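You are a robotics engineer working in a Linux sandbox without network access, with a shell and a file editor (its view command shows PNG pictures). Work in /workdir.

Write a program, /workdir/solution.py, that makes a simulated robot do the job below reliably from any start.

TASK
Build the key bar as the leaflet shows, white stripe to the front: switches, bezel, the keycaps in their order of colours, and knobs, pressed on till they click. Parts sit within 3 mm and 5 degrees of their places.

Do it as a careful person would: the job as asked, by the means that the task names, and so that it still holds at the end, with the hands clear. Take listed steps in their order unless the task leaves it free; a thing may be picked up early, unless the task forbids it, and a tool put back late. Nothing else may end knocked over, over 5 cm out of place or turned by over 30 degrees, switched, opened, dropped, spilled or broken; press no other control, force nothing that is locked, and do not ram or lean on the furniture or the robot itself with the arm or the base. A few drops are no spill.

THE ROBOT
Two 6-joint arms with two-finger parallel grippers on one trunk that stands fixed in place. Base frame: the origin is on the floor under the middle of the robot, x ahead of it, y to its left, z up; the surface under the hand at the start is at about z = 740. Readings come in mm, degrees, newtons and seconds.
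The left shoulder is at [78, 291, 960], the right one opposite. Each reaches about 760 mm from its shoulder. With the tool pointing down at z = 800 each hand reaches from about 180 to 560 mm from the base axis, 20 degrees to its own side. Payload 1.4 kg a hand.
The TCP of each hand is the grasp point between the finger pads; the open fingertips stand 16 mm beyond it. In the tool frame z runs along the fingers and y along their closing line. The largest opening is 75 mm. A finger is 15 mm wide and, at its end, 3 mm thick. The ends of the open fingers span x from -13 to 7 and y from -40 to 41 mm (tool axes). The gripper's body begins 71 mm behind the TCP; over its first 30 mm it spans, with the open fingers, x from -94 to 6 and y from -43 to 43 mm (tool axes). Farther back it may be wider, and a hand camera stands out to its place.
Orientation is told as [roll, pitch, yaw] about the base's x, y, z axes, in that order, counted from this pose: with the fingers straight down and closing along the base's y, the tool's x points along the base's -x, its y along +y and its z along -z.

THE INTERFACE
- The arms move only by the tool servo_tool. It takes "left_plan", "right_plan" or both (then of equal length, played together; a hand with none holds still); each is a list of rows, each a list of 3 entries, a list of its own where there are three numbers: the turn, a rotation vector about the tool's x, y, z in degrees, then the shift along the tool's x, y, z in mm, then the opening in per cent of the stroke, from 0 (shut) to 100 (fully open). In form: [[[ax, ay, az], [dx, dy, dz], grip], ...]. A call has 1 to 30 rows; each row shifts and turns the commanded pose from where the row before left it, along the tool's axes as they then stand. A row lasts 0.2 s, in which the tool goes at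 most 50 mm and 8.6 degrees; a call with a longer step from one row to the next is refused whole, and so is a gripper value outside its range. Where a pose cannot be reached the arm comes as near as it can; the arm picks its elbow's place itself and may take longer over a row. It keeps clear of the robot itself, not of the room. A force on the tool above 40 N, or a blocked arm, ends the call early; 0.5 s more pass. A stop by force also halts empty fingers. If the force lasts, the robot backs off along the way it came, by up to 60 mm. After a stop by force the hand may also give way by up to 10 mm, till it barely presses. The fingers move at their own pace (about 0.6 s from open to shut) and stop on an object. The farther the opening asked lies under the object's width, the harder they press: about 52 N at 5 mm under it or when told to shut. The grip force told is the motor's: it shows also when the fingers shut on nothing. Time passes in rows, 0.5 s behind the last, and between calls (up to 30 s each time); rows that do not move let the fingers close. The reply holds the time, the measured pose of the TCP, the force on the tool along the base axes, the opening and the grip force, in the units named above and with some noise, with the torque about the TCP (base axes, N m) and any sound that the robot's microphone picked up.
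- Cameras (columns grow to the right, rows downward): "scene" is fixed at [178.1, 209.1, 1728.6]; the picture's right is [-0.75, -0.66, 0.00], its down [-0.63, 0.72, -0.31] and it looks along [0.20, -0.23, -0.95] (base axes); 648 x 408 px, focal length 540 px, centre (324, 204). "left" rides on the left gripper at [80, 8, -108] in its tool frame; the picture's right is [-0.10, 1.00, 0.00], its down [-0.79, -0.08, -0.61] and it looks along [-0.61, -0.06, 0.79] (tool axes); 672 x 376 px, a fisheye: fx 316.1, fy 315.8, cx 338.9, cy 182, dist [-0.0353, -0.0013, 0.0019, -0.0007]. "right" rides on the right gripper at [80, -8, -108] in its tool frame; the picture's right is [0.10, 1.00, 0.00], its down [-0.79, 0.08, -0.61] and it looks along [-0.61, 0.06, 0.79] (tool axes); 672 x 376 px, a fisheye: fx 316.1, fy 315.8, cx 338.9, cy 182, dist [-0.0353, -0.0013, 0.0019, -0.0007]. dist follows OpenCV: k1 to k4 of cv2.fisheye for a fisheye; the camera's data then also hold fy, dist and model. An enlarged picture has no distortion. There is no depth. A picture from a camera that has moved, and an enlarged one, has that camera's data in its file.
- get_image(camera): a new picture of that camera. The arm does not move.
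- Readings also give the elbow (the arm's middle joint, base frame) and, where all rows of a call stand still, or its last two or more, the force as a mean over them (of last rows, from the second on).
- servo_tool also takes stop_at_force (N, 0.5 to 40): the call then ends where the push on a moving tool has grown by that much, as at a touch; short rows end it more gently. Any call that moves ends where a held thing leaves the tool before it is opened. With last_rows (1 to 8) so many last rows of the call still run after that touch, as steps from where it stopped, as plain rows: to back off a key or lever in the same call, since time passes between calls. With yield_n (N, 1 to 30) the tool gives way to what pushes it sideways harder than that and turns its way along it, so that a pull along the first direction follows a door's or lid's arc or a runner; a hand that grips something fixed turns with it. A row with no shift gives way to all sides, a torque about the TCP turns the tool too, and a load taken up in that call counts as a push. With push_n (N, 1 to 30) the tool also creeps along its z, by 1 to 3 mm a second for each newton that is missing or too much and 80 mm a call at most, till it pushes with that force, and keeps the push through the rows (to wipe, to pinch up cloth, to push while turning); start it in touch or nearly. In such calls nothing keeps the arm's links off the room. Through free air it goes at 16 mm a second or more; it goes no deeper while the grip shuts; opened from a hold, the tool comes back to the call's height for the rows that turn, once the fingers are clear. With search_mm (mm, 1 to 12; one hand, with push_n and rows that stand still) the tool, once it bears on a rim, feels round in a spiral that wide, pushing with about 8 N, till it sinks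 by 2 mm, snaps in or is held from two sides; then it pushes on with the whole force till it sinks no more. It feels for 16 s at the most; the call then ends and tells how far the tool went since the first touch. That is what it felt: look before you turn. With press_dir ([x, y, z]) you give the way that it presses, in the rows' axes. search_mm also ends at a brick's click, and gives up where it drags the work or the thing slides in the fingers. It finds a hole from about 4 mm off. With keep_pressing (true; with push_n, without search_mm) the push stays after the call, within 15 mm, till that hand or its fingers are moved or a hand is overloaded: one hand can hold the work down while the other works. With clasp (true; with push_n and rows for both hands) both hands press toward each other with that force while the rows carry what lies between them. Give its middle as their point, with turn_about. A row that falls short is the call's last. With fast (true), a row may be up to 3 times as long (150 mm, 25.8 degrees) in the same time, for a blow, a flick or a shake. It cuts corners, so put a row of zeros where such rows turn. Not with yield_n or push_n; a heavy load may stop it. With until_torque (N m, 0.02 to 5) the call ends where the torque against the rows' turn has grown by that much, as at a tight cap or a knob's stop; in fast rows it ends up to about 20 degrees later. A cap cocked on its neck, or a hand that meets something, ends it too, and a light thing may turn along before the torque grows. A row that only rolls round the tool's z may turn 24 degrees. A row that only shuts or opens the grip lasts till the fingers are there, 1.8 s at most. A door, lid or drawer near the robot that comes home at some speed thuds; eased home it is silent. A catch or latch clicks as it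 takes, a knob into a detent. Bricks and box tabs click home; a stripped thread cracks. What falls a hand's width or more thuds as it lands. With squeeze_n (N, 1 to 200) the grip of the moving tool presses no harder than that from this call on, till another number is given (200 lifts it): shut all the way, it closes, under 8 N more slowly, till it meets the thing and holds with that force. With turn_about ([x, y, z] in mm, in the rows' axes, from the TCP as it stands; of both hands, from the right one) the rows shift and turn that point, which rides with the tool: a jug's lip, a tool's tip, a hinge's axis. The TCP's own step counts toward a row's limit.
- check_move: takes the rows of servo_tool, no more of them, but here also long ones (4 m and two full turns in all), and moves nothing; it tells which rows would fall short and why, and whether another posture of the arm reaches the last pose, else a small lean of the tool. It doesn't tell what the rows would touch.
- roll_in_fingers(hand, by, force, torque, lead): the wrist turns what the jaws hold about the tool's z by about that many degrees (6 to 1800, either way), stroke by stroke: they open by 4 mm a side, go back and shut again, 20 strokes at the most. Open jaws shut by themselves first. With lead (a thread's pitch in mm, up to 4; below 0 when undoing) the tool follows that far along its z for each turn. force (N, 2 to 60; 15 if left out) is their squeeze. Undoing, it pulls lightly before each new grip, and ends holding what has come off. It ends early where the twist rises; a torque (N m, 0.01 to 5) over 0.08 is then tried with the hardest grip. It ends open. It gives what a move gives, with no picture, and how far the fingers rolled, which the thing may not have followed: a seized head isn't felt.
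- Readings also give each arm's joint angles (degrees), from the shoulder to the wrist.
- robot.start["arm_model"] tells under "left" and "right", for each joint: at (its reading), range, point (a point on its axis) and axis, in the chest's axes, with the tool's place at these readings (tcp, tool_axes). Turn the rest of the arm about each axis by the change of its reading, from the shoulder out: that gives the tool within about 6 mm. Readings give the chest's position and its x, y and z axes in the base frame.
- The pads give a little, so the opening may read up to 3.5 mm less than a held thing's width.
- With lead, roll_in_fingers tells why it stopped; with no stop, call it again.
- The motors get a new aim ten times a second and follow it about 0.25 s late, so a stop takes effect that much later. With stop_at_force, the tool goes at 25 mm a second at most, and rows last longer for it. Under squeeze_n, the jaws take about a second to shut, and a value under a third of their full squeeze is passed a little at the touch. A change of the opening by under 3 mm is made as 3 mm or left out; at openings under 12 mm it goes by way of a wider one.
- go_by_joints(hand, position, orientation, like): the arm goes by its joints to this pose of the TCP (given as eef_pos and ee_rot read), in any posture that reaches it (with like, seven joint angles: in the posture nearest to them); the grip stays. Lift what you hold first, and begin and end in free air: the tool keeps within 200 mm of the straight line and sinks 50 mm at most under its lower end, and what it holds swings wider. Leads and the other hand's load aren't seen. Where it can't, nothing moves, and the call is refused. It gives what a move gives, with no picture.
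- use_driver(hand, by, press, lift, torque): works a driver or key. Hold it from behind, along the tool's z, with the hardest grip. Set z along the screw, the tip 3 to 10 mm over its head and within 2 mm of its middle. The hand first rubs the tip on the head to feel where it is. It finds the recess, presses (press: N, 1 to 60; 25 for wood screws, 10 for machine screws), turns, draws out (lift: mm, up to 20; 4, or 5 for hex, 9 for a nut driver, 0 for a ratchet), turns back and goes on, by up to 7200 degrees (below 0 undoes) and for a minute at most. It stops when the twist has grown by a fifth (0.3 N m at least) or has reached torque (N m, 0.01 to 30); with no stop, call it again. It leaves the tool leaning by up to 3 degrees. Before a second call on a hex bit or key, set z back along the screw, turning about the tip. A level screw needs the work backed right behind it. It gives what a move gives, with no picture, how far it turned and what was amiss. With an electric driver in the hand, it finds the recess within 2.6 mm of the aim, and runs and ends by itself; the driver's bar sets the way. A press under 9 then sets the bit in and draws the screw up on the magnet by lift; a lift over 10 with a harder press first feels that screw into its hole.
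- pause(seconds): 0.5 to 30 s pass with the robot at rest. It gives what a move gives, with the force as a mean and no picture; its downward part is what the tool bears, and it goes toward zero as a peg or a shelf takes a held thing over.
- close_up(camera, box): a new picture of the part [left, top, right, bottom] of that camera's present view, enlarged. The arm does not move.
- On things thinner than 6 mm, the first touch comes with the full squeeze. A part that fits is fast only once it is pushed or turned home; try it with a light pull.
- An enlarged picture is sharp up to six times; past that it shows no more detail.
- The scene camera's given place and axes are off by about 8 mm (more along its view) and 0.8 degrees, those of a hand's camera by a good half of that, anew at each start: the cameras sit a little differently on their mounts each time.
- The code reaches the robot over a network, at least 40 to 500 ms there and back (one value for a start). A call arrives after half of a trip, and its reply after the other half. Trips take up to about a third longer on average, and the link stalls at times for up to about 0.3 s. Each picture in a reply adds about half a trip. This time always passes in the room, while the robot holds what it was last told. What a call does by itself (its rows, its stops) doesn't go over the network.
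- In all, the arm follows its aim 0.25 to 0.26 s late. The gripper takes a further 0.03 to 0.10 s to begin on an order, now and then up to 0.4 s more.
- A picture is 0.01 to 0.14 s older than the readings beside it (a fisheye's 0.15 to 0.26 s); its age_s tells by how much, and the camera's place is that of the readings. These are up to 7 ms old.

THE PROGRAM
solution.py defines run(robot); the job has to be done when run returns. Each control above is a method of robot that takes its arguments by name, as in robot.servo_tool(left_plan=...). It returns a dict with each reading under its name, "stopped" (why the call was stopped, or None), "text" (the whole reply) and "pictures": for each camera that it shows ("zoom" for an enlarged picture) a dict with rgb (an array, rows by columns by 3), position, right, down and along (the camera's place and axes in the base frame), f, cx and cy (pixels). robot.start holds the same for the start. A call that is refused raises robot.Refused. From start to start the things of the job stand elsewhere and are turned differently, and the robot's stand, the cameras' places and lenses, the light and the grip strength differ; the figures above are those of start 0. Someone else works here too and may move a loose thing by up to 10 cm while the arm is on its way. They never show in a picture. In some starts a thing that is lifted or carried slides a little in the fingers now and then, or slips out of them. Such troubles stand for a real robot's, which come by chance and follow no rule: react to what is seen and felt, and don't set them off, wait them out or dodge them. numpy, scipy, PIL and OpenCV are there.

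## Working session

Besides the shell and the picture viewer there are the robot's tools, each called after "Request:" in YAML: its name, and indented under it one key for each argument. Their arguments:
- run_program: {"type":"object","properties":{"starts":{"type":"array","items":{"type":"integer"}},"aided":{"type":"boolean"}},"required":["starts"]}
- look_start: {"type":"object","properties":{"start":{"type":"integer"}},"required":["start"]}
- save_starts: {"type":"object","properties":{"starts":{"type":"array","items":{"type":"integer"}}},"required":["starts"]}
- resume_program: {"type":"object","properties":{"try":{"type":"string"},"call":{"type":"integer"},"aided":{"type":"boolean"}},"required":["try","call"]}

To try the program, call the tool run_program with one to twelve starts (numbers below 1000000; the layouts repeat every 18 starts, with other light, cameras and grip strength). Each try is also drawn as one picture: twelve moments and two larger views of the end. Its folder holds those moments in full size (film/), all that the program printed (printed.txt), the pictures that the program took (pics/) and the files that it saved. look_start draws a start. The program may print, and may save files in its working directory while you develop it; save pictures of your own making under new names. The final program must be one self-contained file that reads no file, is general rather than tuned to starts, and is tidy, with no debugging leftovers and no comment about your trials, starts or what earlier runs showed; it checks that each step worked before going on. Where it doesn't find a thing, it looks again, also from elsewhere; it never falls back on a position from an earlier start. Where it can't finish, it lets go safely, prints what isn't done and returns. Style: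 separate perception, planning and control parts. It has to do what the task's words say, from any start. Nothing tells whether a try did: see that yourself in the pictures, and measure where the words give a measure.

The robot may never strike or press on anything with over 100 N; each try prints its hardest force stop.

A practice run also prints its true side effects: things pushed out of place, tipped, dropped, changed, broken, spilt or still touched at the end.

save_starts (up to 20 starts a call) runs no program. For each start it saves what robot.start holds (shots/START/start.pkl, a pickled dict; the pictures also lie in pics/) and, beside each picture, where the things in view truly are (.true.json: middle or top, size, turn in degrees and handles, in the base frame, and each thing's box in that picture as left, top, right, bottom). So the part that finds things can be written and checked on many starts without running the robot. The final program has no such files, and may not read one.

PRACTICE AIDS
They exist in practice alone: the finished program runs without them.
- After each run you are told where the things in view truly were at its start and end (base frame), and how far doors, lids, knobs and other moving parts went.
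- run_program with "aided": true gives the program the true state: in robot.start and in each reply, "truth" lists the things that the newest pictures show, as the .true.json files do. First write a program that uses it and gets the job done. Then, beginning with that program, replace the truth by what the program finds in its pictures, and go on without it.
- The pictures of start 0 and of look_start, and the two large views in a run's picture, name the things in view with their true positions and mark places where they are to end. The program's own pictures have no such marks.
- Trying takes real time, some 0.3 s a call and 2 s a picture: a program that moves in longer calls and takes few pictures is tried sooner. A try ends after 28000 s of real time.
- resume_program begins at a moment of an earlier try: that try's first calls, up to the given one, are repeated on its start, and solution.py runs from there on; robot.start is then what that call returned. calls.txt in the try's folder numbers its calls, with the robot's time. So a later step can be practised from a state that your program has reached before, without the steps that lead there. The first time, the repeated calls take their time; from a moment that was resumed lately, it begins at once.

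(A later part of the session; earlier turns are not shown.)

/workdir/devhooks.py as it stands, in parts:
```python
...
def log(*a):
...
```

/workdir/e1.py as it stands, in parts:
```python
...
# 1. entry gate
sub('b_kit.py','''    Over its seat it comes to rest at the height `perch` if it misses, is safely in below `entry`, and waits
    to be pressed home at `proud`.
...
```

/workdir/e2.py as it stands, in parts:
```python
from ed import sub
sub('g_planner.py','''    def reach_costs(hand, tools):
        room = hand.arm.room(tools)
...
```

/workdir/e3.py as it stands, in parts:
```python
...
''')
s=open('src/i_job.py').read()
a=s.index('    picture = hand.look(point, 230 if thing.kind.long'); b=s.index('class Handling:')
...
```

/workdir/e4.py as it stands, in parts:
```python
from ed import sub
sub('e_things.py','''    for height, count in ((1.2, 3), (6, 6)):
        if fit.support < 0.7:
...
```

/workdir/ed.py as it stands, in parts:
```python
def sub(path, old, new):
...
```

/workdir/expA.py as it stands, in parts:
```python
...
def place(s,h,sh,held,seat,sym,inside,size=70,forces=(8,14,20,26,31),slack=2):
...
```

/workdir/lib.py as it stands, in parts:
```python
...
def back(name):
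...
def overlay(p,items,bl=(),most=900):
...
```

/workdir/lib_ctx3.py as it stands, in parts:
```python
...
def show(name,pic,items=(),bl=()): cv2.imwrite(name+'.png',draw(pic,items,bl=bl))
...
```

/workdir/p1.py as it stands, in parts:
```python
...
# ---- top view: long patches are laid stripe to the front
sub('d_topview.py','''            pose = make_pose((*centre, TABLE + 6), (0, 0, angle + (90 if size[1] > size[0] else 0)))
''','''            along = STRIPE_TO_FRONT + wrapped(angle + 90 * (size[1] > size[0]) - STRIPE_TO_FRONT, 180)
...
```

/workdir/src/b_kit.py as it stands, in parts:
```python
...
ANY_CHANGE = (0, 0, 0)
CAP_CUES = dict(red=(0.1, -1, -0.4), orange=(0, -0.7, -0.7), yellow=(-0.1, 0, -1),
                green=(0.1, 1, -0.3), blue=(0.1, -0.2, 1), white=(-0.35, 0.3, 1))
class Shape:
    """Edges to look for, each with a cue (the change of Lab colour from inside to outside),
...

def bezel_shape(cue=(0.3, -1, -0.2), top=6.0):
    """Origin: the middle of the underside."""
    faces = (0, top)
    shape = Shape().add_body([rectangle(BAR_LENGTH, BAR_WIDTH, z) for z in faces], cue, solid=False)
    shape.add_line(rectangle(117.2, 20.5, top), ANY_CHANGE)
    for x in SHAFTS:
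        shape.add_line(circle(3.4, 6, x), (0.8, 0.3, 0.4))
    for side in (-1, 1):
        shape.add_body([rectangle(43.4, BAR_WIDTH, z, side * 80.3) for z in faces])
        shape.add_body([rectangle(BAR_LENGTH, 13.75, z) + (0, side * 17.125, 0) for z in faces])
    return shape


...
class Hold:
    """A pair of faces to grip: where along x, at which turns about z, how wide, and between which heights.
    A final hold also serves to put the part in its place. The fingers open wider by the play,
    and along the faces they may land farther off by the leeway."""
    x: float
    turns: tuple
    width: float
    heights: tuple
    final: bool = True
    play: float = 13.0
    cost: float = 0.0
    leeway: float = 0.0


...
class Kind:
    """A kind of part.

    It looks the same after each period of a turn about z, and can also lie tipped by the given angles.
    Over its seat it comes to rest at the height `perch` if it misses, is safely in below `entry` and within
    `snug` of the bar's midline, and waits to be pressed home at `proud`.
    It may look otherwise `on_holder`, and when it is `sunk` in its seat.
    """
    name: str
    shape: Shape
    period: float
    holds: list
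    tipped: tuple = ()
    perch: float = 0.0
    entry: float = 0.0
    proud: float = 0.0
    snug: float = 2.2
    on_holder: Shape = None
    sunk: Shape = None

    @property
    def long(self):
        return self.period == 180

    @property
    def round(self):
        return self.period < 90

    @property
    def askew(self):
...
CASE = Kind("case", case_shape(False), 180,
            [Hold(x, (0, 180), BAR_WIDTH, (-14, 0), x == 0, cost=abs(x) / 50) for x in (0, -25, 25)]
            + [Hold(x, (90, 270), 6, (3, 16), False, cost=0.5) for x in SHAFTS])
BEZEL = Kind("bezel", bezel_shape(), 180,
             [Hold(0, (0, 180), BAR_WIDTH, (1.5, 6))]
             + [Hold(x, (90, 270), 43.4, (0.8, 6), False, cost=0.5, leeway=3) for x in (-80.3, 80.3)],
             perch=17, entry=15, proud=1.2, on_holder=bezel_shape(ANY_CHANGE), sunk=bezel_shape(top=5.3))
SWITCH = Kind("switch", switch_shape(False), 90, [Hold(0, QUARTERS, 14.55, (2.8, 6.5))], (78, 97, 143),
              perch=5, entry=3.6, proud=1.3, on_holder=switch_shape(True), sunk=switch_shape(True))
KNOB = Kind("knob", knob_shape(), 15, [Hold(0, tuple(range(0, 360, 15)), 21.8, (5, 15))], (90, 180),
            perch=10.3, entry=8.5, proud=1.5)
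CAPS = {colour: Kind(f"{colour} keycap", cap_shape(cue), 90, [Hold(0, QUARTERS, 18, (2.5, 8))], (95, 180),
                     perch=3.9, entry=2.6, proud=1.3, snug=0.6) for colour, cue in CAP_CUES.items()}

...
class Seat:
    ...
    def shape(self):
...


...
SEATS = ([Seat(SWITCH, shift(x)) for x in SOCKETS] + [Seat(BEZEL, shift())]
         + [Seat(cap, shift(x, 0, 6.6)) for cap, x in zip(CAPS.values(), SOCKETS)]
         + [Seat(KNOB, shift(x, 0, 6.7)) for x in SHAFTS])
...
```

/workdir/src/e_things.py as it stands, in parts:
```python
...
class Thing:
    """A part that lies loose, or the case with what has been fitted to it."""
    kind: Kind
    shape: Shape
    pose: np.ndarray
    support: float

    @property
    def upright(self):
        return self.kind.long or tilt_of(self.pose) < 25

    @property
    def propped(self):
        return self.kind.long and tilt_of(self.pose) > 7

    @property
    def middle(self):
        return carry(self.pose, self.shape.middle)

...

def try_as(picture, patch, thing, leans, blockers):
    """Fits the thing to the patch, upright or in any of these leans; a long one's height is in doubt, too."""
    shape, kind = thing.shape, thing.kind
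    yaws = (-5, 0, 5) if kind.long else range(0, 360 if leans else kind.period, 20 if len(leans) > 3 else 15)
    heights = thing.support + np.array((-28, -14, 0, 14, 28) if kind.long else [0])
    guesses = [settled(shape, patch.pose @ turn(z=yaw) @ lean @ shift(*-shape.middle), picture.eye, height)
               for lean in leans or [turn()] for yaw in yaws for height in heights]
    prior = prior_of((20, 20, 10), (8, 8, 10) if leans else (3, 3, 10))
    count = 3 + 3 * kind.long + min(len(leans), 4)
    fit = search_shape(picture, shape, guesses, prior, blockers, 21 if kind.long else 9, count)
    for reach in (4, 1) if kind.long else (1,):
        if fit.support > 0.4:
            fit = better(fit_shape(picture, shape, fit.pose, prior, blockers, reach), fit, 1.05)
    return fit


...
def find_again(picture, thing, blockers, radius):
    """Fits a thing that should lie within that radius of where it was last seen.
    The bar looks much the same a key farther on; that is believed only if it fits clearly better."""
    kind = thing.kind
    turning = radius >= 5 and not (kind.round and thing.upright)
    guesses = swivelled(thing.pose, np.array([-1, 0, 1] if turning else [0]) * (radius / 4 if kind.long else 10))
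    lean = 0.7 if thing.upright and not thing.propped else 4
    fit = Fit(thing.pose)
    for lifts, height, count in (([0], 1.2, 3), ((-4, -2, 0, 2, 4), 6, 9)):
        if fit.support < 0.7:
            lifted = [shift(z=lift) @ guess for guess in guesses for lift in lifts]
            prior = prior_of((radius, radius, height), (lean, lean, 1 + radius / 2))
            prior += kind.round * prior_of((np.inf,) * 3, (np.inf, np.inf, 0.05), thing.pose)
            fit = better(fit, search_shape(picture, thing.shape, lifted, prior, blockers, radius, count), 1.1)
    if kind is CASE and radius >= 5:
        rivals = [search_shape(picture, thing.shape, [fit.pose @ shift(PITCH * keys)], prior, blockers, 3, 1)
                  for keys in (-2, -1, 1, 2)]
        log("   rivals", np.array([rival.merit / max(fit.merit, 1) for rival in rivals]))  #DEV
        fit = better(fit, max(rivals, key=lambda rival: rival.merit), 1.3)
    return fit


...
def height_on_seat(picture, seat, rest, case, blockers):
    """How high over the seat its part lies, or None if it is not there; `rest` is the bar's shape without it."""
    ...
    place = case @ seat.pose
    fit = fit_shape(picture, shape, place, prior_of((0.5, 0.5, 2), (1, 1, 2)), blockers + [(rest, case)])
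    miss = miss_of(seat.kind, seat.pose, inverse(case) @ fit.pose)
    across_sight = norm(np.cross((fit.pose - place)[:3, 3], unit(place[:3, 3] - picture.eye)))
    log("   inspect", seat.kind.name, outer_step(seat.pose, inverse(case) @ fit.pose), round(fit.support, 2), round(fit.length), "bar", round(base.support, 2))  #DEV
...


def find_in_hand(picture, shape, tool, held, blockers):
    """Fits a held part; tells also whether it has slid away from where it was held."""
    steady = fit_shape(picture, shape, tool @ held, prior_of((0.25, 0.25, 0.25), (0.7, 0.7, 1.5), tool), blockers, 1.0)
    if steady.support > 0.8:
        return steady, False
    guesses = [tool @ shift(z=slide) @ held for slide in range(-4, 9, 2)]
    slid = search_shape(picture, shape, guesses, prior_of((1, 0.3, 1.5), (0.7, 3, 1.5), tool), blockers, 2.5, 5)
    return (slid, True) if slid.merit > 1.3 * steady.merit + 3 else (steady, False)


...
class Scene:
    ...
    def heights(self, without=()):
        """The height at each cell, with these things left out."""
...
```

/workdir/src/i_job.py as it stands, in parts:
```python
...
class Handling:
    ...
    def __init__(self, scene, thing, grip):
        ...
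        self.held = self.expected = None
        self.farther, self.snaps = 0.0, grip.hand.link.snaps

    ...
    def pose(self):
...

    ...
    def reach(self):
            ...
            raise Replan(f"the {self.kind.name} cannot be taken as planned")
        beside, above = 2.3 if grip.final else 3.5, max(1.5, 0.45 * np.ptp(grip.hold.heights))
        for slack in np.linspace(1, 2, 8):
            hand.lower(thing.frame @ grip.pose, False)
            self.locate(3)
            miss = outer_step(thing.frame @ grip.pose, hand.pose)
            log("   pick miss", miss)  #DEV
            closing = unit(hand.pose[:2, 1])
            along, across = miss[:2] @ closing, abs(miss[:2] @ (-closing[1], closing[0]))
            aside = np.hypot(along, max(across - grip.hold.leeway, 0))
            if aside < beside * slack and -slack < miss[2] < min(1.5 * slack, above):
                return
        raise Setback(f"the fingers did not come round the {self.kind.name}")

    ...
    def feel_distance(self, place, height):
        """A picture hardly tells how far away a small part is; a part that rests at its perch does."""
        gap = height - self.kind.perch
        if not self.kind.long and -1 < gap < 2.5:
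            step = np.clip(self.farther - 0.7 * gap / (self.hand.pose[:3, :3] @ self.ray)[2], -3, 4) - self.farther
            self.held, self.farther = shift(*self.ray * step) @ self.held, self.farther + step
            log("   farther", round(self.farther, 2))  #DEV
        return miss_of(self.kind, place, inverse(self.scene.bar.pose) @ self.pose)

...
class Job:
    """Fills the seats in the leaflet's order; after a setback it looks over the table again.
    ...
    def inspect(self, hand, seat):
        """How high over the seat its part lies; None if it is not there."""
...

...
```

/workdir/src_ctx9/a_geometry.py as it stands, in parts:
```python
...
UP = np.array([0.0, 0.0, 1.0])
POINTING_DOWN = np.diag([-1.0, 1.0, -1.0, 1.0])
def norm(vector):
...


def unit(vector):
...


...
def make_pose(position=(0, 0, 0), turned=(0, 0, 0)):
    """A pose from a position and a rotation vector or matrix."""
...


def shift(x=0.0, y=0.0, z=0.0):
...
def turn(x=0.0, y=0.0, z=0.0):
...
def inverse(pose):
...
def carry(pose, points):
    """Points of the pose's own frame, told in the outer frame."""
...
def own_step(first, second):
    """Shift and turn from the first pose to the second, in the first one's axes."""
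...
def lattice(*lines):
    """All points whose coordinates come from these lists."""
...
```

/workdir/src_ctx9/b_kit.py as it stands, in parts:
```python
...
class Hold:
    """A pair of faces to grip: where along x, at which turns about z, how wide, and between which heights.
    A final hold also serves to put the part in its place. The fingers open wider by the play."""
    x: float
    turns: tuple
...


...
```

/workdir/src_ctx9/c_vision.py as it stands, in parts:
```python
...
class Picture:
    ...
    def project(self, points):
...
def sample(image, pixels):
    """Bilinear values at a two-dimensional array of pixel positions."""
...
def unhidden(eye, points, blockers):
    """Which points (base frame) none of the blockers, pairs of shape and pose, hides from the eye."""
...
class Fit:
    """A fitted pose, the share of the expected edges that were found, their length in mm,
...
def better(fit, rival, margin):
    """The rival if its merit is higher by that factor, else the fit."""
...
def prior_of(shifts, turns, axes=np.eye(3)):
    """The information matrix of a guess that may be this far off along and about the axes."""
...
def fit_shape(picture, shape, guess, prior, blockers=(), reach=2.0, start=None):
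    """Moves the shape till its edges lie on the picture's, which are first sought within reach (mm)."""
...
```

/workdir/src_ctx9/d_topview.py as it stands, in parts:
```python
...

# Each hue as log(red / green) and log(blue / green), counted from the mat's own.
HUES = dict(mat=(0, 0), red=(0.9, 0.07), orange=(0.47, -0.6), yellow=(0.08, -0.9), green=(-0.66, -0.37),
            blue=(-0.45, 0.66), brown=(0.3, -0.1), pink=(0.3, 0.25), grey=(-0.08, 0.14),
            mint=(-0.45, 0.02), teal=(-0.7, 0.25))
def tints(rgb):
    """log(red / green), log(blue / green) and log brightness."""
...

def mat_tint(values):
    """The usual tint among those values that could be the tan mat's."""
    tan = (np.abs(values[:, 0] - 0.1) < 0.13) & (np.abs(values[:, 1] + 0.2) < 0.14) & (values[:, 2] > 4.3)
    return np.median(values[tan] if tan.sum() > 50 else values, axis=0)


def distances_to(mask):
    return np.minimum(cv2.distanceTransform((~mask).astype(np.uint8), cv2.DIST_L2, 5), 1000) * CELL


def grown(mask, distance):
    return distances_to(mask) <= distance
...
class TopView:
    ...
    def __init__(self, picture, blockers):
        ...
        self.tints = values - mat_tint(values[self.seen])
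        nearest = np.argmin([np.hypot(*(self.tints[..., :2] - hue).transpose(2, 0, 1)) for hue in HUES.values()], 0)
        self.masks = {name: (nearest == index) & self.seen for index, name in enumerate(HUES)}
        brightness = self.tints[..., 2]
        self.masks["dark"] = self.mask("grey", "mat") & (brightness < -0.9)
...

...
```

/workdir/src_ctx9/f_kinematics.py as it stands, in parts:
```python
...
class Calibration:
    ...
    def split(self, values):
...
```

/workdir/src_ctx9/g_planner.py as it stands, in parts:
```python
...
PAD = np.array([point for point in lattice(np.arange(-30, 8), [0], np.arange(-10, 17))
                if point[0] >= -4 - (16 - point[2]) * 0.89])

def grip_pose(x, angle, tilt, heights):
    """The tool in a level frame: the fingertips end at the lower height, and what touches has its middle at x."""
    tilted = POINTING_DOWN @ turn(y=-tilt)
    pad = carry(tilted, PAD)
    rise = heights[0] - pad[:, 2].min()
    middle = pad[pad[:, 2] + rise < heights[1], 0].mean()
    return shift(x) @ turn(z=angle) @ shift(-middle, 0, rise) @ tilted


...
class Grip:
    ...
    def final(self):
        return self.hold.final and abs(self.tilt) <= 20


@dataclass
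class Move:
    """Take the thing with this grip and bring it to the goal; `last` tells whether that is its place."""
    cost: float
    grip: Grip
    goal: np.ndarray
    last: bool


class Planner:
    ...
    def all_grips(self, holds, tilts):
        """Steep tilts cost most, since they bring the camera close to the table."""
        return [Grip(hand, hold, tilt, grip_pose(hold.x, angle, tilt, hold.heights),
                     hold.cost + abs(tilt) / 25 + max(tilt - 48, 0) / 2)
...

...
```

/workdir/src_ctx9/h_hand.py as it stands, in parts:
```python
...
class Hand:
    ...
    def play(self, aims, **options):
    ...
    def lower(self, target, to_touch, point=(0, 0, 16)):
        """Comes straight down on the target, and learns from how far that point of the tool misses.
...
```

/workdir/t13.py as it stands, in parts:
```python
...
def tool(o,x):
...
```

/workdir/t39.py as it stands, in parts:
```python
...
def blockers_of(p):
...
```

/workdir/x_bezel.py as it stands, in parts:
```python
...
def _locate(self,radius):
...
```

```bash
cd /workdir && python3 - <<'EOF'
from ed import sub
sub('b_kit.py','''def bezel_shape(cue=(0.3, -1, -0.2), top=6.0):
    """Origin: the middle of the underside."""''','''def bezel_shape(cue, top):
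    """Origin: the middle of the underside; its rounded upper edges show at the height `top`."""''')
sub('b_kit.py','bezel_shape(), 180,','bezel_shape((0.3, -1, -0.2), 5.3), 180,')
sub('b_kit.py','on_holder=bezel_shape(ANY_CHANGE), sunk=bezel_shape(top=5.3))','on_holder=bezel_shape(ANY_CHANGE, 6))')
sub('b_kit.py','''    A final hold also serves to put the part in its place. The fingers open wider by the play,
    and along the faces they may land farther off by the leeway."""''','''    A final hold also serves to put the part in its place. The fingers open wider by the play.
    A finger in a slot keeps to the camera's side by the leeway, and may land that much aside and deeper."""''')
sub('b_kit.py','leeway=3)','leeway=3.5)')
sub('g_planner.py','''def grip_pose(x, angle, tilt, heights):
    """The tool in a level frame: the fingertips end at the lower height, and what touches has its middle at x."""
    tilted = POINTING_DOWN @ turn(y=-tilt)
    pad = carry(tilted, PAD)
    rise = heights[0] - pad[:, 2].min()
    middle = pad[pad[:, 2] + rise < heights[1], 0].mean()
    return shift(x) @ turn(z=angle) @ shift(-middle, 0, rise) @ tilted''','''def grip_pose(hold, angle, tilt):
    """The tool in a level frame: the fingertips end at the hold's lower height, and what touches is centred on it."""
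    tilted = POINTING_DOWN @ turn(y=-tilt)
    pad = carry(tilted, PAD)
    rise = hold.heights[0] - pad[:, 2].min()
    middle = pad[pad[:, 2] + rise < hold.heights[1], 0].mean()
    return shift(hold.x) @ turn(z=angle) @ shift(-middle - hold.leeway, 0, rise) @ tilted''')
sub('g_planner.py','grip_pose(hold.x, angle, tilt, hold.heights)','grip_pose(hold, angle, tilt)')
sub('i_job.py','''        beside, above = 2.3 if grip.final else 3.5, max(1.5, 0.45 * np.ptp(grip.hold.heights))
        for slack in np.linspace(1, 2, 8):
            hand.lower(thing.frame @ grip.pose, False)
''','''        for slack in np.linspace(1, 2, 8):
            hand.lower(shift(z=-0.6 * grip.hold.leeway) @ thing.frame @ grip.pose, False)
''')
sub('i_job.py','''            closing = unit(hand.pose[:2, 1])
            along, across = miss[:2] @ closing, abs(miss[:2] @ (-closing[1], closing[0]))
            aside = np.hypot(along, max(across - grip.hold.leeway, 0))
            if aside < beside * slack and -slack < miss[2] < min(1.5 * slack, above):
''','''            if grip.tolerates(miss, unit(hand.pose[:2, 1]), slack):
''')
sub('g_planner.py','''        return self.hold.final and abs(self.tilt) <= 20

''','''        return self.hold.final and abs(self.tilt) <= 20

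    def tolerates(self, miss, closing, slack):
        """Whether fingers that miss their place by so much, and close along that line, will grip well enough."""
        leeway = self.hold.leeway
        across = abs(miss[:2] @ (-closing[1], closing[0]))
        aside = np.hypot(miss[:2] @ closing, max(across - leeway, 0))
        highest = min(1.5 * slack, max(1.5, 0.45 * np.ptp(self.hold.heights) - leeway))
        return aside < (2.3 if self.final else 3.5) * slack and -slack - 1.3 * leeway < miss[2] < highest

''')
EOF
grep -n "grip_pose" src/*.py *.py | grep -v "^solution" | head
./lg.sh runs/043_start27 | sed -n '/^SEAT 1 /,/^SEAT 2/p' | grep "SIGHT\|TAKE\|SETB\|farther" | sed 's/ bar \(\S*\) \S* SIGHT/\1/; s/ joints.*//' | cut -c1-90 | head -32; python3 - <<'EOF'
import re,glob,numpy as np,collections
S=collections.defaultdict(list); F=collections.defaultdict(list)
for d in sorted(glob.glob('/workdir/runs/04[3]_*')+glob.glob('/workdir/runs/038_*')):
    for l in open(d+'/log.txt'):
        m=re.match(r'\s+inspect (.*?) \[(.*)\] (\S+) (\d+) bar',l)
        if m: S[m[1]].append(float(m[3]))
        if l.startswith('SEAT'): k=l.split()[-2]
        if 'farther' in l: F[k].append(float(l.split()[1]))
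for k,v in S.items(): print(k,len(v),np.sort(v)[:9],np.median(v))
for k,v in F.items(): print(k,len(v),np.mean(v).round(2),np.std(v).round(2))
EOF
```

```text
src/g_planner.py:10:def grip_pose(hold, angle, tilt):
src/g_planner.py:109:        return [Grip(hand, hold, tilt, grip_pose(hold, angle, tilt),
e1.py:185:sub('g_planner.py','''        return [Grip(hand, hold, tilt, grip_pose(hold.x, angle, tilt, hold.heights), abs(tilt) / 25 + hold.cost)
e1.py:188:        return [Grip(hand, hold, tilt, grip_pose(hold.x, angle, tilt, hold.heights),
t29.py:10:    for p in carry(t.frame@grip_pose(0,0,0,(2.5,13)),gripper_points(27.5)):
t36.py:11:            r=max(hand.arm.room(b.frame@grip_pose(x,a,tilt,(0.8,6))) for a in (90,270))
TAKE switch [499.94 21.42 752.3 ] yaw -82.3 left x 0 tilt 10
0.86 [-1.59 -2.72 34.46 -0.85 0.93 -0.24] F 0.0
0.89 [0.53 -0.58 7.61 0.87 -1.41 -0.91] F 5.2
0.88 [-0.11 -2.04 8.04 -0.15 -0.44 0.52] F 4.4
0.87 [0.44 -0.22 7.65 -0.68 -0.83 1.09] F 4.2
0.87 [-1.84 -1.38 7.95 -0.32 -0.45 -0.33] F 7.3
0.87 [-0.26 1.87 8.04 -0.72 -0.63 -0.26] F 5.2
0.88 [-1.32 1.98 7.97 0.61 -0.17 0.17] F 4.2
0.88 [-1.17 1.32 7.79 0.3 0. -0.02] F 4.8
0.88 [-0.86 1.61 7.8 0.64 -0.34 -0.58] F 5.6
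0.89 [-1.87 -0.6 7.53 1.01 -0.02 0.06] F 4.3
0.85 [1.85 -1.54 8.09 0.54 0.36 0.01] F 5.6
0.87 [0.91 -1.34 8.09 0.83 0.19 0.1 ] F 4.3
0.87 [0.18 -0.26 7.67 0.76 -0.11 0.34] F 4.4
SETBACK the switch did not go on
TAKE switch [383.92 70.12 744.6 ] yaw 45.6 right x 0 tilt 0
0.91 [0.96 -3.83 37.7 -0.68 -1.21 0.75] F -1.3
0.82 [-1.5 -0.62 5.21 0.66 -0.07 0.71] F 4.1
 farther 0.17
0.79 [-0.92 -1.07 4.69 0.63 -0.68 0.74] F 3.5
0.8 [-0.81 -1. 4.68 0.69 -0.89 0.73] F 0.6
 farther -0.09
0.78 [0.12 0.22 4.23 0.24 1.89 0.06] F 0.9
0.85 [0.64 -0.01 1.88 0.03 1.44 0.15] F 0.9
switch 85 [0.33 0.89 0.89 0.89 0.89 0.89 0.89 0.9  0.9 ] 0.9
bezel 13 [0.9  0.91 0.92 0.94 0.95 0.97 0.97 0.97 0.98] 0.97
red keycap 25 [0.36 0.38 0.38 0.98 0.98 0.98 0.99 0.99 0.99] 1.0
orange keycap 22 [0.94 0.95 0.96 0.96 0.97 0.97 0.97 0.97 0.98] 0.98
yellow keycap 22 [0.98 0.98 0.98 0.98 0.98 0.99 0.99 0.99 0.99] 1.0
green keycap 29 [0.29 0.56 0.64 0.64 0.65 0.67 0.69 0.71 0.99] 1.0
blue keycap 22 [0.34 0.99 0.99 1.   1.   1.   1.   1.   1.  ] 1.0
white keycap 21 [0.76 0.77 0.79 0.8  0.85 0.88 0.89 0.9  0.91] 0.91
knob 45 [0.02 0.02 0.06 0.08 0.68 0.73 0.73 0.74 0.76] 0.81
switch 65 0.83 0.61
keycap 39 0.21 0.96
knob 63 0.43 0.27
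```

```bash
cd /workdir && sed -n '/^SEAT 1 /,/SIGHT/p' runs/043_start27/log.txt | sed 's/  */ /g; s/\[ /[/g' | cut -c1-100 | grep -v "rivals\|trim"; python3 - <<'EOF'
exec(open('/workdir/lib.py').read())
L=open('runs/043_start27/log.txt').read().split('SEAT 1 ')[1].split('\n'); s=[l.split()[1] for l in L if l.startswith('   >')]
loc=[n for n in s[:6] if 'locate' in n]; sig=[n for n in s if 'sight' in n]
ims=[cv2.imread(f'runs/043_start27/{n}.jpg')[::-1,::-1] for n in (loc[-1],sig[3],sig[12])]
cv2.imwrite('view/b.png',np.hstack([im[130:560,110:560] for im in ims]))
EOF
```

```text
SEAT 1 switch 211.8
PLAN 3.8 last [403.55 -61.83 761.8 ] yaw -90.1 tilt 0.2
TAKE switch [499.94 21.42 752.3 ] yaw -82.3 tilt 0.0 left x 0 tilt 10 joints [34.29 73.33 37.08 63.9
 215.8 l n10 [504.9 15.9 797.3] F [-2. 2. 0.] w 27.5 
 located switch [-5.87 1.14 2.22 0.11 -0.2 0.21] 0.9 134
 > 135_locate
 218.8 l n10 [500.1 17.3 772.3] F [-1. 1. -0.] w 27.5 
 located switch [-0.12 -0.57 -0.08 -0.12 -0.03 0.01] 0.93 148
 > 136_locate
 pick miss [-0.91 1.73 -2.45 -0.28 0.05 0.4 ]
 221.8 l n10 [499.8 16.4 776.4] F [-3. 2. 1.] w 27.5 
 located switch [-0.4 -0.51 -0.26 -0. -0.03 -0.06] 0.94 149
 > 137_locate
 pick miss [-0.91 1.4 1.95 -0.29 0.14 0.45]
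 224.8 l n10 [501.7 15.3 773.9] F [0. 1. 0.] w 27.5 
 located switch [-0.01 0.24 0.13 -0. 0.2 -0.16] 0.92 144
 > 138_locate
 pick miss [0.89 0.14 -0.75 -0.38 0.04 0.63]
 226.8 l n2 [501.6 13.9 776.7] F [3. -3. -0.] w 13.6 
 228.0 l n3 [502.5 13.4 808.2] F [5. -4. -1.] w 13.6 
 hoist short 0.4
 held [-0.77 0.2 4.76 -0.36 2.92 -0.24] 0.77 73 SLID
 > 139_held
 230.6 l n8 [405.3 -70.2 815.3] F [0. -0. 0.] w 13.6 
 located case [-0.88 -0.62 0.84 0.13 0.19 0.07] 0.94 709
 > 140_locate
 held [0.06 -0.04 -0.11 -0.27 0.36 -0.15] 0.76 72 
 > 141_held
 bar 0.86 343 SIGHT [-1.59 -2.72 34.46 -0.85 0.93 -0.24] F 0.0
SEAT 1 switch 399.2
 411.6 r n18 [411.5 -52.9 820. ] F [-2. -0. 0.] w 0.0 
 located case [-3.47 1.62 0.95 -0.24 -0.12 0.36] 0.86 545
 > 226_locate
 inspect switch [-0.09 0.72 0.17 0.42 -0.02 0.46] 0.33 45 bar 0.78
 > 227_inspect
PLAN 0.1 last [406.25 -60.4 760.83] yaw -179.5 tilt 0.3
TAKE switch [383.92 70.12 744.6 ] yaw 45.6 tilt 0.0 right x 0 tilt 0 joints [43.79 65.15 56.52 59.1 
 418.6 r n25 [385.6 79. 800.7] F [-0. 1. 1.] w 28.0 
 located switch [-6.31 1.72 1.35 0.95 0.48 0.38] 0.81 120
 > 228_locate
 421.6 r n10 [379. 78.6 765. ] F [-0. 0. 0.] w 28.0 
 located switch [0.63 -0.53 0.22 -0.56 -0.47 -0.32] 0.75 111
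 > 229_locate
 pick miss [-2.62 -0.15 -2.43 -0.25 0.26 0.3 ]
 424.6 r n10 [381.4 79.1 767.8] F [-3. -4. 0.] w 28.0 
 located switch [0.33 -1.29 -0.28 0.07 -0.11 0.18] 0.76 114
 > 230_locate
 pick miss [-0.61 1.65 0.65 -0.25 0.26 0.02]
 426.3 r n2 [381.2 79.7 768.3] F [-2. -2. -0.] w 13.6 
 427.6 r n3 [380.5 78.2 794.3] F [0. -0. -1.] w 13.6 
 hoist short 5.9
 held [0.01 0.23 -0.16 0.65 -0.22 0.09] 0.73 61 
 > 231_held
 433.8 r n26 [405.7 -56. 817.6] F [1. 2. -1.] w 13.6 
 located case [1.21 -1.54 0.8 -0.09 -0.06 -0.48] 0.93 529
 > 232_locate
 held [0.01 0.3 -0.19 1.39 -0.17 0.16] 0.69 57 
 > 233_held
 bar 0.91 251 SIGHT [0.96 -3.83 37.7 -0.68 -1.21 0.75] F -1.3
```

View /workdir/view/b.png

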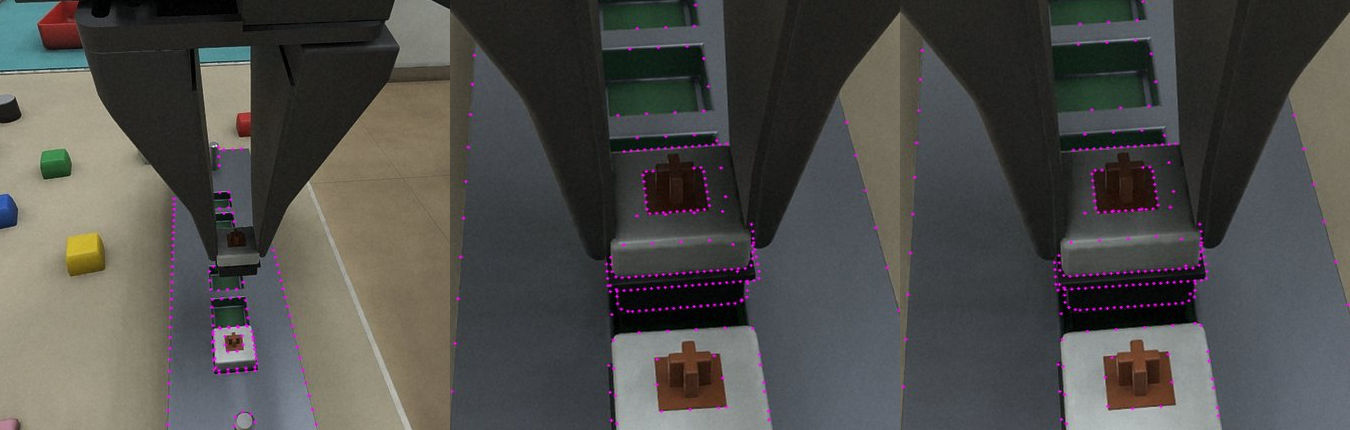

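```bash
cd /workdir && python3 - <<'EOF'
from ed import sub
sub('b_kit.py','''    It may look otherwise `on_holder`, and when it is `sunk` in its seat.
''','''    It may look otherwise `on_holder` and when it is `sunk` in its seat, and may have one `hue` all over.
''')
sub('b_kit.py','''    sunk: Shape = None

''','''    sunk: Shape = None
    hue: str = None

''')
sub('b_kit.py','''                     perch=3.9, entry=2.6, proud=1.3, snug=0.6) for colour, cue in CAP_CUES.items()}''','''                     perch=3.9, entry=2.6, proud=1.3, snug=0.6, hue=colour.replace("white", "grey"))
        for colour, cue in CAP_CUES.items()}''')
sub('d_topview.py','''def mat_tint(values):
    """The usual tint among those values that could be the tan mat's."""
    tan = (np.abs(values[:, 0] - 0.1) < 0.13) & (np.abs(values[:, 1] + 0.2) < 0.14) & (values[:, 2] > 4.3)
    return np.median(values[tan] if tan.sum() > 50 else values, axis=0)
''','''def mat_tint(values):
    """The usual tint among those values that could be the tan mat's."""
    tan = (np.abs(values[:, :2] - TAN) < (0.13, 0.14)).all(1) & (values[:, 2] > 4.3)
    return np.median(values[tan] if tan.sum() > 50 else values, axis=0)


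def hue_masks(values):
    """For each hue, which of the tints lie nearest to it."""
    nearest = np.argmin([np.linalg.norm(values - hue, axis=-1) for hue in HUES.values()], 0)
    return {name: nearest == index for index, name in enumerate(HUES)}
''')
sub('d_topview.py','''# Each hue as log(red / green) and log(blue / green), counted from the mat's own.
''','''# Each hue as log(red / green) and log(blue / green), counted from the mat's own, which is about tan.
TAN = (0.1, -0.2)
''')
sub('d_topview.py','''        nearest = np.argmin([np.hypot(*(self.tints[..., :2] - hue).transpose(2, 0, 1)) for hue in HUES.values()], 0)
        self.masks = {name: (nearest == index) & self.seen for index, name in enumerate(HUES)}
''','''        self.masks = {name: mask & self.seen for name, mask in hue_masks(self.tints[..., :2]).items()}
''')
sub('e_things.py','''def try_as(''','''def vetted(picture, fit, kind, blockers):
    """A middling fit of a part of one hue counts only if the picture shows that hue there."""
    if kind.hue is None or fit.support > 0.85:
        return fit
    points = carry(fit.pose, kind.shape.middle + lattice(*[(-4, 0, 4)] * 3))
    masks = hue_masks(tints(sample(picture.rgb, picture.project(points)[None]))[0, :, :2] - TAN)
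    agrees, shown = masks[kind.hue] | (kind.hue == "grey") & masks["mat"], unhidden(picture.eye, points, blockers)
    log("   hue", kind.name, round(fit.support, 2), (agrees & shown).sum(), shown.sum())  #DEV
    return fit if (agrees & shown).sum() >= 0.3 * shown.sum() else Fit(fit.pose)


def try_as(''')
sub('e_things.py','''        fit = better(fit, max(rivals, key=lambda rival: rival.merit), 1.3)
    return fit
''','''        fit = better(fit, max(rivals, key=lambda rival: rival.merit), 1.3)
    return vetted(picture, fit, kind, blockers)
''')
sub('e_things.py','''    fit = fit_shape(picture, shape, place, prior_of((0.5, 0.5, 2), (1, 1, 2)), blockers + [(rest, case)])
''','''    fit = fit_shape(picture, shape, place, prior_of((0.5, 0.5, 2), (1, 1, 2)), blockers + [(rest, case)])
    fit = vetted(picture, fit, seat.kind, blockers)
''')
sub('i_job.py','''        """A picture hardly tells how far away a small part is; a part that rests at its perch does."""
        gap = height - self.kind.perch
        if not self.kind.long and -1 < gap < 2.5:
            step = np.clip(self.farther - 0.7 * gap / (self.hand.pose[:3, :3] @ self.ray)[2], -3, 4) - self.farther
''','''        """A picture hardly tells how far away a small part is; a part that rests at its perch does.
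        A height well above the perch is taken for it only if it comes twice running."""
        gap = height - self.kind.perch
        again, self.last_gap = abs(gap - self.last_gap) < 0.8, gap
        if not self.kind.long and -1 < gap < (5 if again else 2.5):
            step = np.clip(self.farther - 0.7 * gap / (self.hand.pose[:3, :3] @ self.ray)[2], -3, 6) - self.farther
''')
sub('i_job.py','''        self.farther, self.snaps = 0.0, grip.hand.link.snaps''','''        self.farther, self.last_gap, self.snaps = 0.0, np.inf, grip.hand.link.snaps''')
EOF
cat > t48.py <<'EOF'
exec(open('t39.py').read().split('for f in sorted')[0])
def log(*a): print(*a)
for f in sorted(glob.glob('runs/043*/*_locate.pkl')+glob.glob('runs/03[78]*/*_locate.pkl')):
    p=back(f[:-4])
    if 'keycap' not in p.d['kind']: continue
    k=CAPS[p.d['kind'].split()[0]]; print(f[5:-11],end='')
    vetted(p,Fit(p.d['poses'][0],0.6),k,blockers_of(p))
EOF
python3 t48.py | awk '{printf "%s %s %s/%s; ",$1,$3,$6,$7}'; echo; ./lg.sh runs/043_start22 | sed -n '/^SEAT 14/,/^SETBACK/p' | cut -c1-120 | tail -8; grep "THING knob" runs/043_start22/log.txt | tail -2
```

```text
037_start15/096 green 0/27; 038_start36/493 red 27/27; 038_start7/167 red 0/27; 043_start18/266 green 0/27; 043_start18/267 green 0/27; 043_start19/263 green 0/27; 043_start19/264 green 0/27; 043_start19/265 green 0/27; 043_start19/266 green 0/27; 043_start19/271 green 0/27; 043_start19/272 green 0/27; 043_start19/273 green 0/27; 043_start19/312 green 0/27; 043_start19/313 green 0/27; 043_start19/314 green 0/27; 043_start19/315 green 0/27; 043_start19/316 green 0/27; 043_start19/355 green 0/26; 043_start19/356 green 0/18; 043_start19/357 green 0/27; 043_start19/358 green 0/21; 043_start19/359 green 0/18; 043_start19/360 green 0/17; 043_start27/350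 red 0/27; 043_start27/351 red 0/27; 
 located case [-1.2 0.71 -0.3 0.13 -0.07 -0. ] 0.78 629
 inspect white keycap [-0.38 -0.08 0.93 -0.38 -0.32 0.18] 0.98 57 bar 0.93
 rivals [0.13 0.31 0.29 0.2 ]
 located case [6.43 -1.14 0.72 -0.29 0.53 0.17] 0.8 392
 inspect knob [0.16 -0.1 0.47 -1.04 0.07 -0.02] 0.83 125 bar 0.86
 rivals [0.23 0.29 0.28 0.14]
 located case [-2.66 3.69 0.65 0.64 0.26 0.25] 0.8 301
 inspect knob [0.68 -0.29 0.6 -0.37 -0.28 0.3 ] 0.86 123 bar 0.84
THING knob [575.69 -82.04 740.  ] yaw -70.2 tilt 0.0 740.0
THING knob [445.88  -3.26 740.  ] yaw -132.2 tilt 0.0 740.0
```

```bash
cd /workdir; awk '/^SEAT 14/{f=1} f{print} /^SEAT 14/{n++} n==2{exit}' runs/043_start22/log.txt | grep -v "seen\|bottom\|stripe\|trim\|rivals\|_view\|THING\|edge" | sed 's/  */ /g; s/\[ /[/g' | cut -c1-110 | head -34
```

```text
SEAT 14 knob 821.2
PLAN 4.4 stage [512. -112. 740.] yaw 30.0 tilt 0.0
TAKE knob [575.69 -82.04 740. ] yaw -70.2 tilt 0.0 right x 0 tilt 30 joints [26.57 64.85 60.84 31.13 106.93 33
 828.5 r n21 [570.9 -73.1 785.4] F [-4. -1. 1.] w 34.6 
 located knob [-0.86 0.73 1.51 -0.05 -0.37 0. ] 0.83 135
 > 379_locate
 831.5 r n10 [570.3 -71.6 758.5] F [0. 0. 2.] w 34.6 
 located knob [-0.71 1.58 1.06 0.12 -0.03 0. ] 0.79 115
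 > 380_locate
 pick miss [3.07 -2.74 -4.22 -0.06 0.3 -0.37]
 834.5 r n10 [568.6 -69.7 762.9] F [-1. -0. 2.] w 34.6 
 located knob [-0.43 0.33 -0.17 -0.02 0.07 0. ] 0.8 118
 > 381_locate
 pick miss [1.83 -1.13 0.35 -0.07 0.29 -0.17]
 836.3 r n2 [570. -70.4 761.3] F [-3. -1. -0.] w 20.2 
 837.8 r n3 [567. -71.1 776.5] F [2. 0. -1.] w 19.8 
 hoist short 16.8
 held [1.29 2.3 -8.09 0.9 0. -0.26] 0.22 27 SLID
 > 382_held
SETBACK the knob does not sit in the fingers as it should
 839.5 r n3 [566.6 -73.1 792.4] F [1. -1. -1.] w 19.8 
 845.5 r n24 [444.9 7.6 784.3] F [-0. -0. 1.] w 19.8 
 held [1.15 2. -7.21 -1.05 0.91 -0.1 ] 0.23 27 SLID
 > 383_held
 847.2 r n3 [445.6 5.7 801.2] F [1. 0. -2.] w 19.8 
 849.4 r n5 [445.3 7.9 784.8] F [1. 1. -0.] w 19.8 
 held [1.18 2.08 -7.9 -0.06 0.42 -0.17] 0.23 28 SLID
 > 384_held
 851.1 r n3 [446.6 6.1 801.3] F [2. 1. -1.] w 19.8 
 856.0 r n19 [442. 7.2 783.4] F [0. -0. 2.] w 19.8 
 held [1.21 2.17 -8.28 0.62 0.14 -0.24] 0.22 28 SLID
 > 385_held
 858.3 r n7 [441.9 5.2 774.3] F [-0. 0. -0.] w 19.8 ["stopped in row 5 (right hand): the force on the tool cha
 859.5 r n2 [441.8 5.3 774.4] F [0. -1. 0.] w 30.1 
```

```bash
cd /workdir && python3 - <<'EOF'
exec(open('/workdir/lib.py').read())
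ims=[cv2.resize(cv2.imread(f'runs/043_start22/{n}.jpg')[::-1,::-1],(440,440),interpolation=cv2.INTER_AREA) for n in ('381_locate','382_held','384_held')]
cv2.imwrite('view/b.png',np.hstack(ims))
EOF
```

```text
(no output)
```

View /workdir/view/b.png

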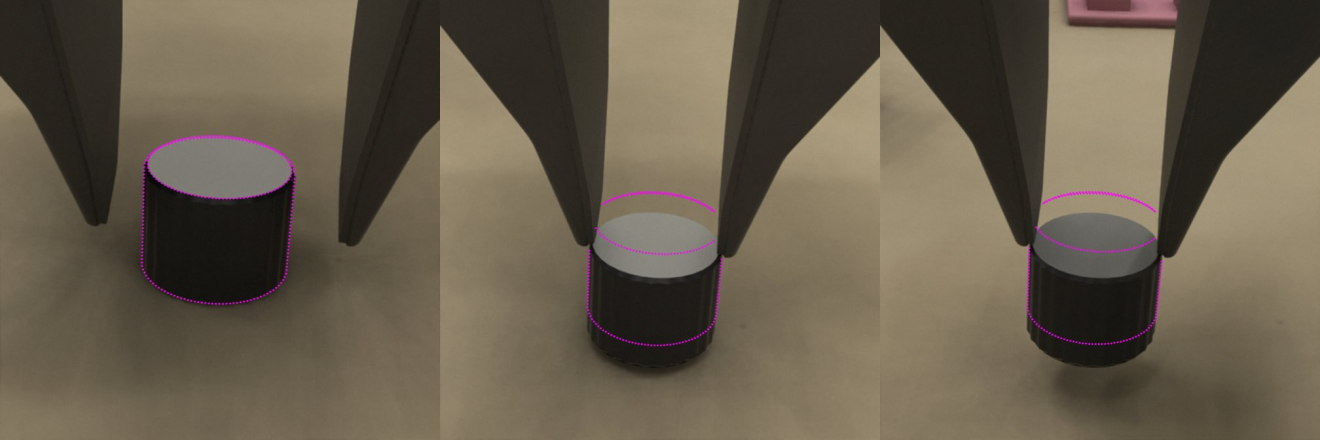

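```bash
cd /workdir && python3 - <<'EOF'
from ed import sub
sub('e_things.py','''    guesses = [tool @ shift(z=slide) @ held for slide in range(-4, 9, 2)]
''','''    ways = [tool[:3, 2]] + [-UP] * bool(tool[2, 2] > -0.97)
    guesses = [shift(*way * slide) @ tool @ held for way in ways for slide in range(-4, 15, 2)]
''')
EOF
cat > t49.py <<'EOF'
exec(open('t39.py').read().split('for f in sorted')[0])
K={k.name:k for k in [CASE,BEZEL,SWITCH,KNOB,*CAPS.values()]}
n=0
for f in sorted(glob.glob('runs/043*/*_held.pkl')):
    p=back(f[:-4]); k=K[p.d['kind']]
    if k is CASE: continue
    fit,slid=find_in_hand(p,k.shape,p.d['tool'],p.d['held'],blockers_of(p))
    if slid: print(f[5:-9],k.name,own_step(p.d['tool'],p.d['tool']@make_pose((inverse(p.d['tool'])@fit.pose-p.d['held'])[:3,3]))[:3],round(fit.support,2),round(fit.length))
    n+=1
print(n)
EOF
python3 t49.py; cat > x_empty.py <<'EOF'
_install=Job.install
def install(self,seat):
    ok=_install(self,seat); i=SEATS.index(seat)
    if ok and i in (0,3,7,10,11,13):
        log('EMPTY',self.inspect(self.handling.hand,SEATS[i+1]) if i<13 else None)
    return ok
Job.install=install
EOF
python3 build.py x_empty.py
```

```text
043_start19/215 yellow keycap [-1.99 -0.07 -2.88] 0.91 44
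043_start20/248 white keycap [-1.12  0.03  0.13] 0.88 43
043_start22/155 switch [ 0.61  0.13 -0.68] 0.83 74
043_start22/330 yellow keycap [ 1.73 -0.47  0.56] 0.79 39
043_start22/351 blue keycap [-0.63 -0.04 -0.44] 1.0 49
043_start22/382 knob [ 3.53  0.1  11.95] 0.76 105
043_start22/383 knob [ 3.69  0.08 11.53] 0.8 112
043_start22/384 knob [ 3.69  0.09 11.54] 0.8 112
043_start22/385 knob [ 3.65  0.09 11.58] 0.78 109
043_start22/418 knob [-0.81  0.1  -1.  ] 0.81 86
043_start23/145 switch [-1.3  -0.01  0.17] 0.69 63
043_start23/163 switch [ 1.95  0.01 -0.8 ] 0.85 69
043_start23/271 orange keycap [ 4.18 -0.1   8.53] 0.53 44
043_start23/348 knob [-0.53 -0.01 -1.37] 0.61 63
043_start27/139 switch [-0.11  0.19 -4.82] 0.77 73
043_start27/292 switch [ 0.97 -0.19 -2.21] 0.84 76
043_start27/334 bezel [-0.68 -0.    3.09] 0.67 287
043_start27/504 knob [-1.31  0.   -2.64] 0.81 86
043_start30/190 bezel [-0.46  0.15 -2.46] 0.69 311
043_start30/232 orange keycap [-1.42 -0.05 -0.18] 0.98 55
043_start30/312 knob [-1.05 -0.03 -0.58] 0.65 68
30
2479 lines
```

```bash
cd /workdir && grep -B6 -A9 "271_held" runs/043_start23/log.txt | grep -v "   >\|trim" | sed 's/  */ /g; s/\[ /[/g' | cut -c1-110; cat > t50.py <<'EOF'
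exec(open('t49.py').read().split('n=0')[0])
p=back('runs/043_start23/271_held'); k=K[p.d['kind']]; bl=blockers_of(p)
fit,slid=find_in_hand(p,k.shape,p.d['tool'],p.d['held'],bl)
cv2.imwrite('view/b.png',np.hstack([cv2.resize(overlay(p,[(k.shape,T)],bl,200)[::-1,::-1],(440,440),interpolation=cv2.INTER_AREA) for T in (p.d['poses'][0],fit.pose)]))
EOF
python3 t50.py
```

```text
 692.7 r n19 [403.6 58.2 825.3] F [1. 1. -1.] w 17.2 
 rivals [0.76 0.84 0.89 0.59]
 located case [-4.68 2.9 0.82 -0.11 -0.14 0.88] 0.85 892
 held [-0.03 -0.15 0.09 -0.01 -0.55 -1.24] 0.42 25 
 bar 0.92 407 SIGHT [6.8 0.91 35.76 -1.27 -0.25 -0.84] F -0.8
 696.6 r n9 [402.4 65. 790.5] F [-0. -0. 1.] w 17.2 
 held [-0.01 -0.28 0.28 0.44 -0.7 -1.08] 0.77 47 
 bar 0.84 375 SIGHT [-0.49 -0.36 2.29 -0.33 1.04 0.01] F 1.2
 698.7 r n3 [401.8 64.7 788.2] F [0. 1. 4.] w 17.2 
```

View /workdir/view/b.png

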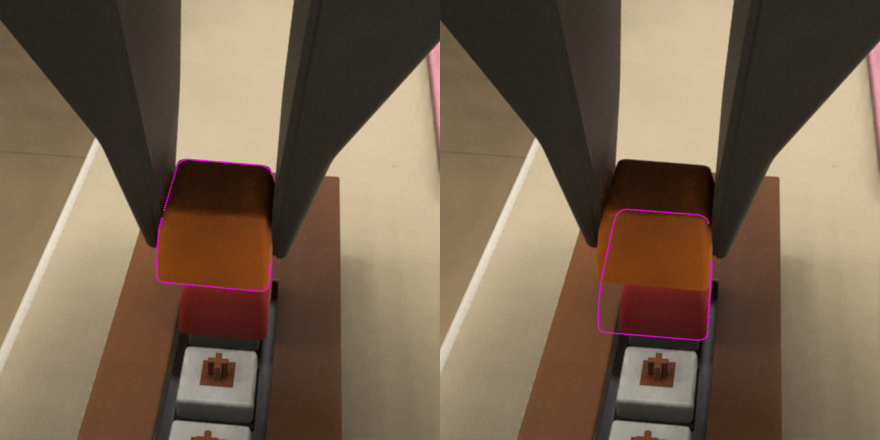

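```bash
cd /workdir && python3 - <<'EOF'
from ed import sub
sub('b_kit.py','''    @property
    def corners(self):
        return np.vstack([vertices for vertices, _ in self.solids])
''','''    def uncued(self):
        """The same shape, with any change of colour taken for an edge."""
        shape, cue = Shape(), unit(ANY_CHANGE)
        shape.lines = [(starts, ends, cue, facing) for starts, ends, _, facing in self.lines]
        shape.outlined, shape.solids = [(vertices, cue) for vertices, _ in self.outlined], self.solids
        return shape

    @property
    def corners(self):
        return np.vstack([vertices for vertices, _ in self.solids])
''')
sub('e_things.py','''    """Fits a held part; tells also whether it has slid away from where it was held."""
    steady = fit_shape(picture, shape, tool @ held, prior_of((0.25, 0.25, 0.25), (0.7, 0.7, 1.5), tool), blockers, 1.0)
    if steady.support > 0.8:
''','''    """Fits a held part; tells also whether it has slid away from where it was held.
    In the hand's shadow its colour may not show."""
    prior = prior_of((0.25, 0.25, 0.25), (0.7, 0.7, 1.5), tool)
    steady = fit_shape(picture, shape, tool @ held, prior, blockers, 1.0)
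    if steady.support < 0.55:
        steady = better(steady, fit_shape(picture, shape.uncued(), tool @ held, prior, blockers, 1.0), 2.0)
    if steady.support > 0.8:
''')
sub('e_things.py','''    return (slid, True) if slid.merit > 1.3 * steady.merit + 3 else (steady, False)''','''    credible = slid.support > 0.6 or norm((slid.pose - steady.pose)[:3, 3]) < 6
    return (slid, True) if credible and slid.merit > 1.3 * steady.merit + 3 else (steady, False)''')
EOF
sed -i 's/    if slid: print/    if slid or p.d["kind"]: print/; s/round(fit.length))/round(fit.length),"S"*slid,end="; ")/; s/f\[5:-9\],k.name,/f[14:-9],k.name[:4],/; s/))\[:3\],round/))[:3].round(1),round/' t49.py; python3 t49.py | sed 's/  */ /g'; python3 build.py x_empty.py
```

```text
19/215 yell [-2. -0.1 -2.9] 0.91 44 S; 20/248 whit [-1.1 0. 0.1] 0.88 43 S; 20/252 whit [ 0.2 -0. -0.4] 0.98 47 ; 21/206 oran [ 0.1 -0. -0.3] 1.0 46 ; 21/245 whit [ 0.4 -0. 0.2] 0.59 27 ; 22/155 swit [ 0.6 0.1 -0.7] 0.83 74 S; 22/330 yell [ 1.7 -0.5 0.6] 0.79 39 S; 22/351 blue [-0.9 -0.1 -0.6] 1.0 46 ; 22/365 whit [-0.1 -0.1 0. ] 0.99 45 ; 22/382 knob [ 3.5 0.1 12. ] 0.76 105 S; 22/383 knob [ 3.7 0.1 11.5] 0.8 112 S; 22/384 knob [ 3.7 0.1 11.5] 0.8 112 S; 22/385 knob [ 3.7 0.1 11.6] 0.78 109 S; 22/418 knob [-0.8 0.1 -1. ] 0.81 86 S; 23/145 swit [-1.3 -0. 0.2] 0.69 63 S; 23/163 swit [ 2. 0. -0.8] 0.85 69 S; 23/271 oran [ 0.1 0. -0.2] 0.93 56 ; 23/348 knob [-0.5 -0. -1.4] 0.61 63 S; 27/139 swit [-0.1 0.2 -4.8] 0.77 73 S; 27/292 swit [ 1. -0.2 -2.2] 0.84 76 S; 27/332 beze [ 0.1 -0. 0. ] 0.69 370 ; 27/333 beze [0.1 0. 0. ] 0.67 363 ; 27/334 beze [0.1 0. 0.1] 0.62 337 ; 27/421 yell [ 0.3 -0. -0.4] 1.0 39 ; 27/488 whit [ 0. 0.2 -0.3] 0.6 29 ; 27/504 knob [-1.3 0. -2.6] 0.81 86 S; 30/190 beze [-0.5 0.1 -2.5] 0.69 311 S; 30/232 oran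 [-1.4 -0.1 -0.2] 0.98 55 S; 30/302 knob [-0.5 -0.2 -0.9] 0.58 67 ; 30/312 knob [-1.1 0. -0.8] 0.83 88 ; 30
2491 lines
```

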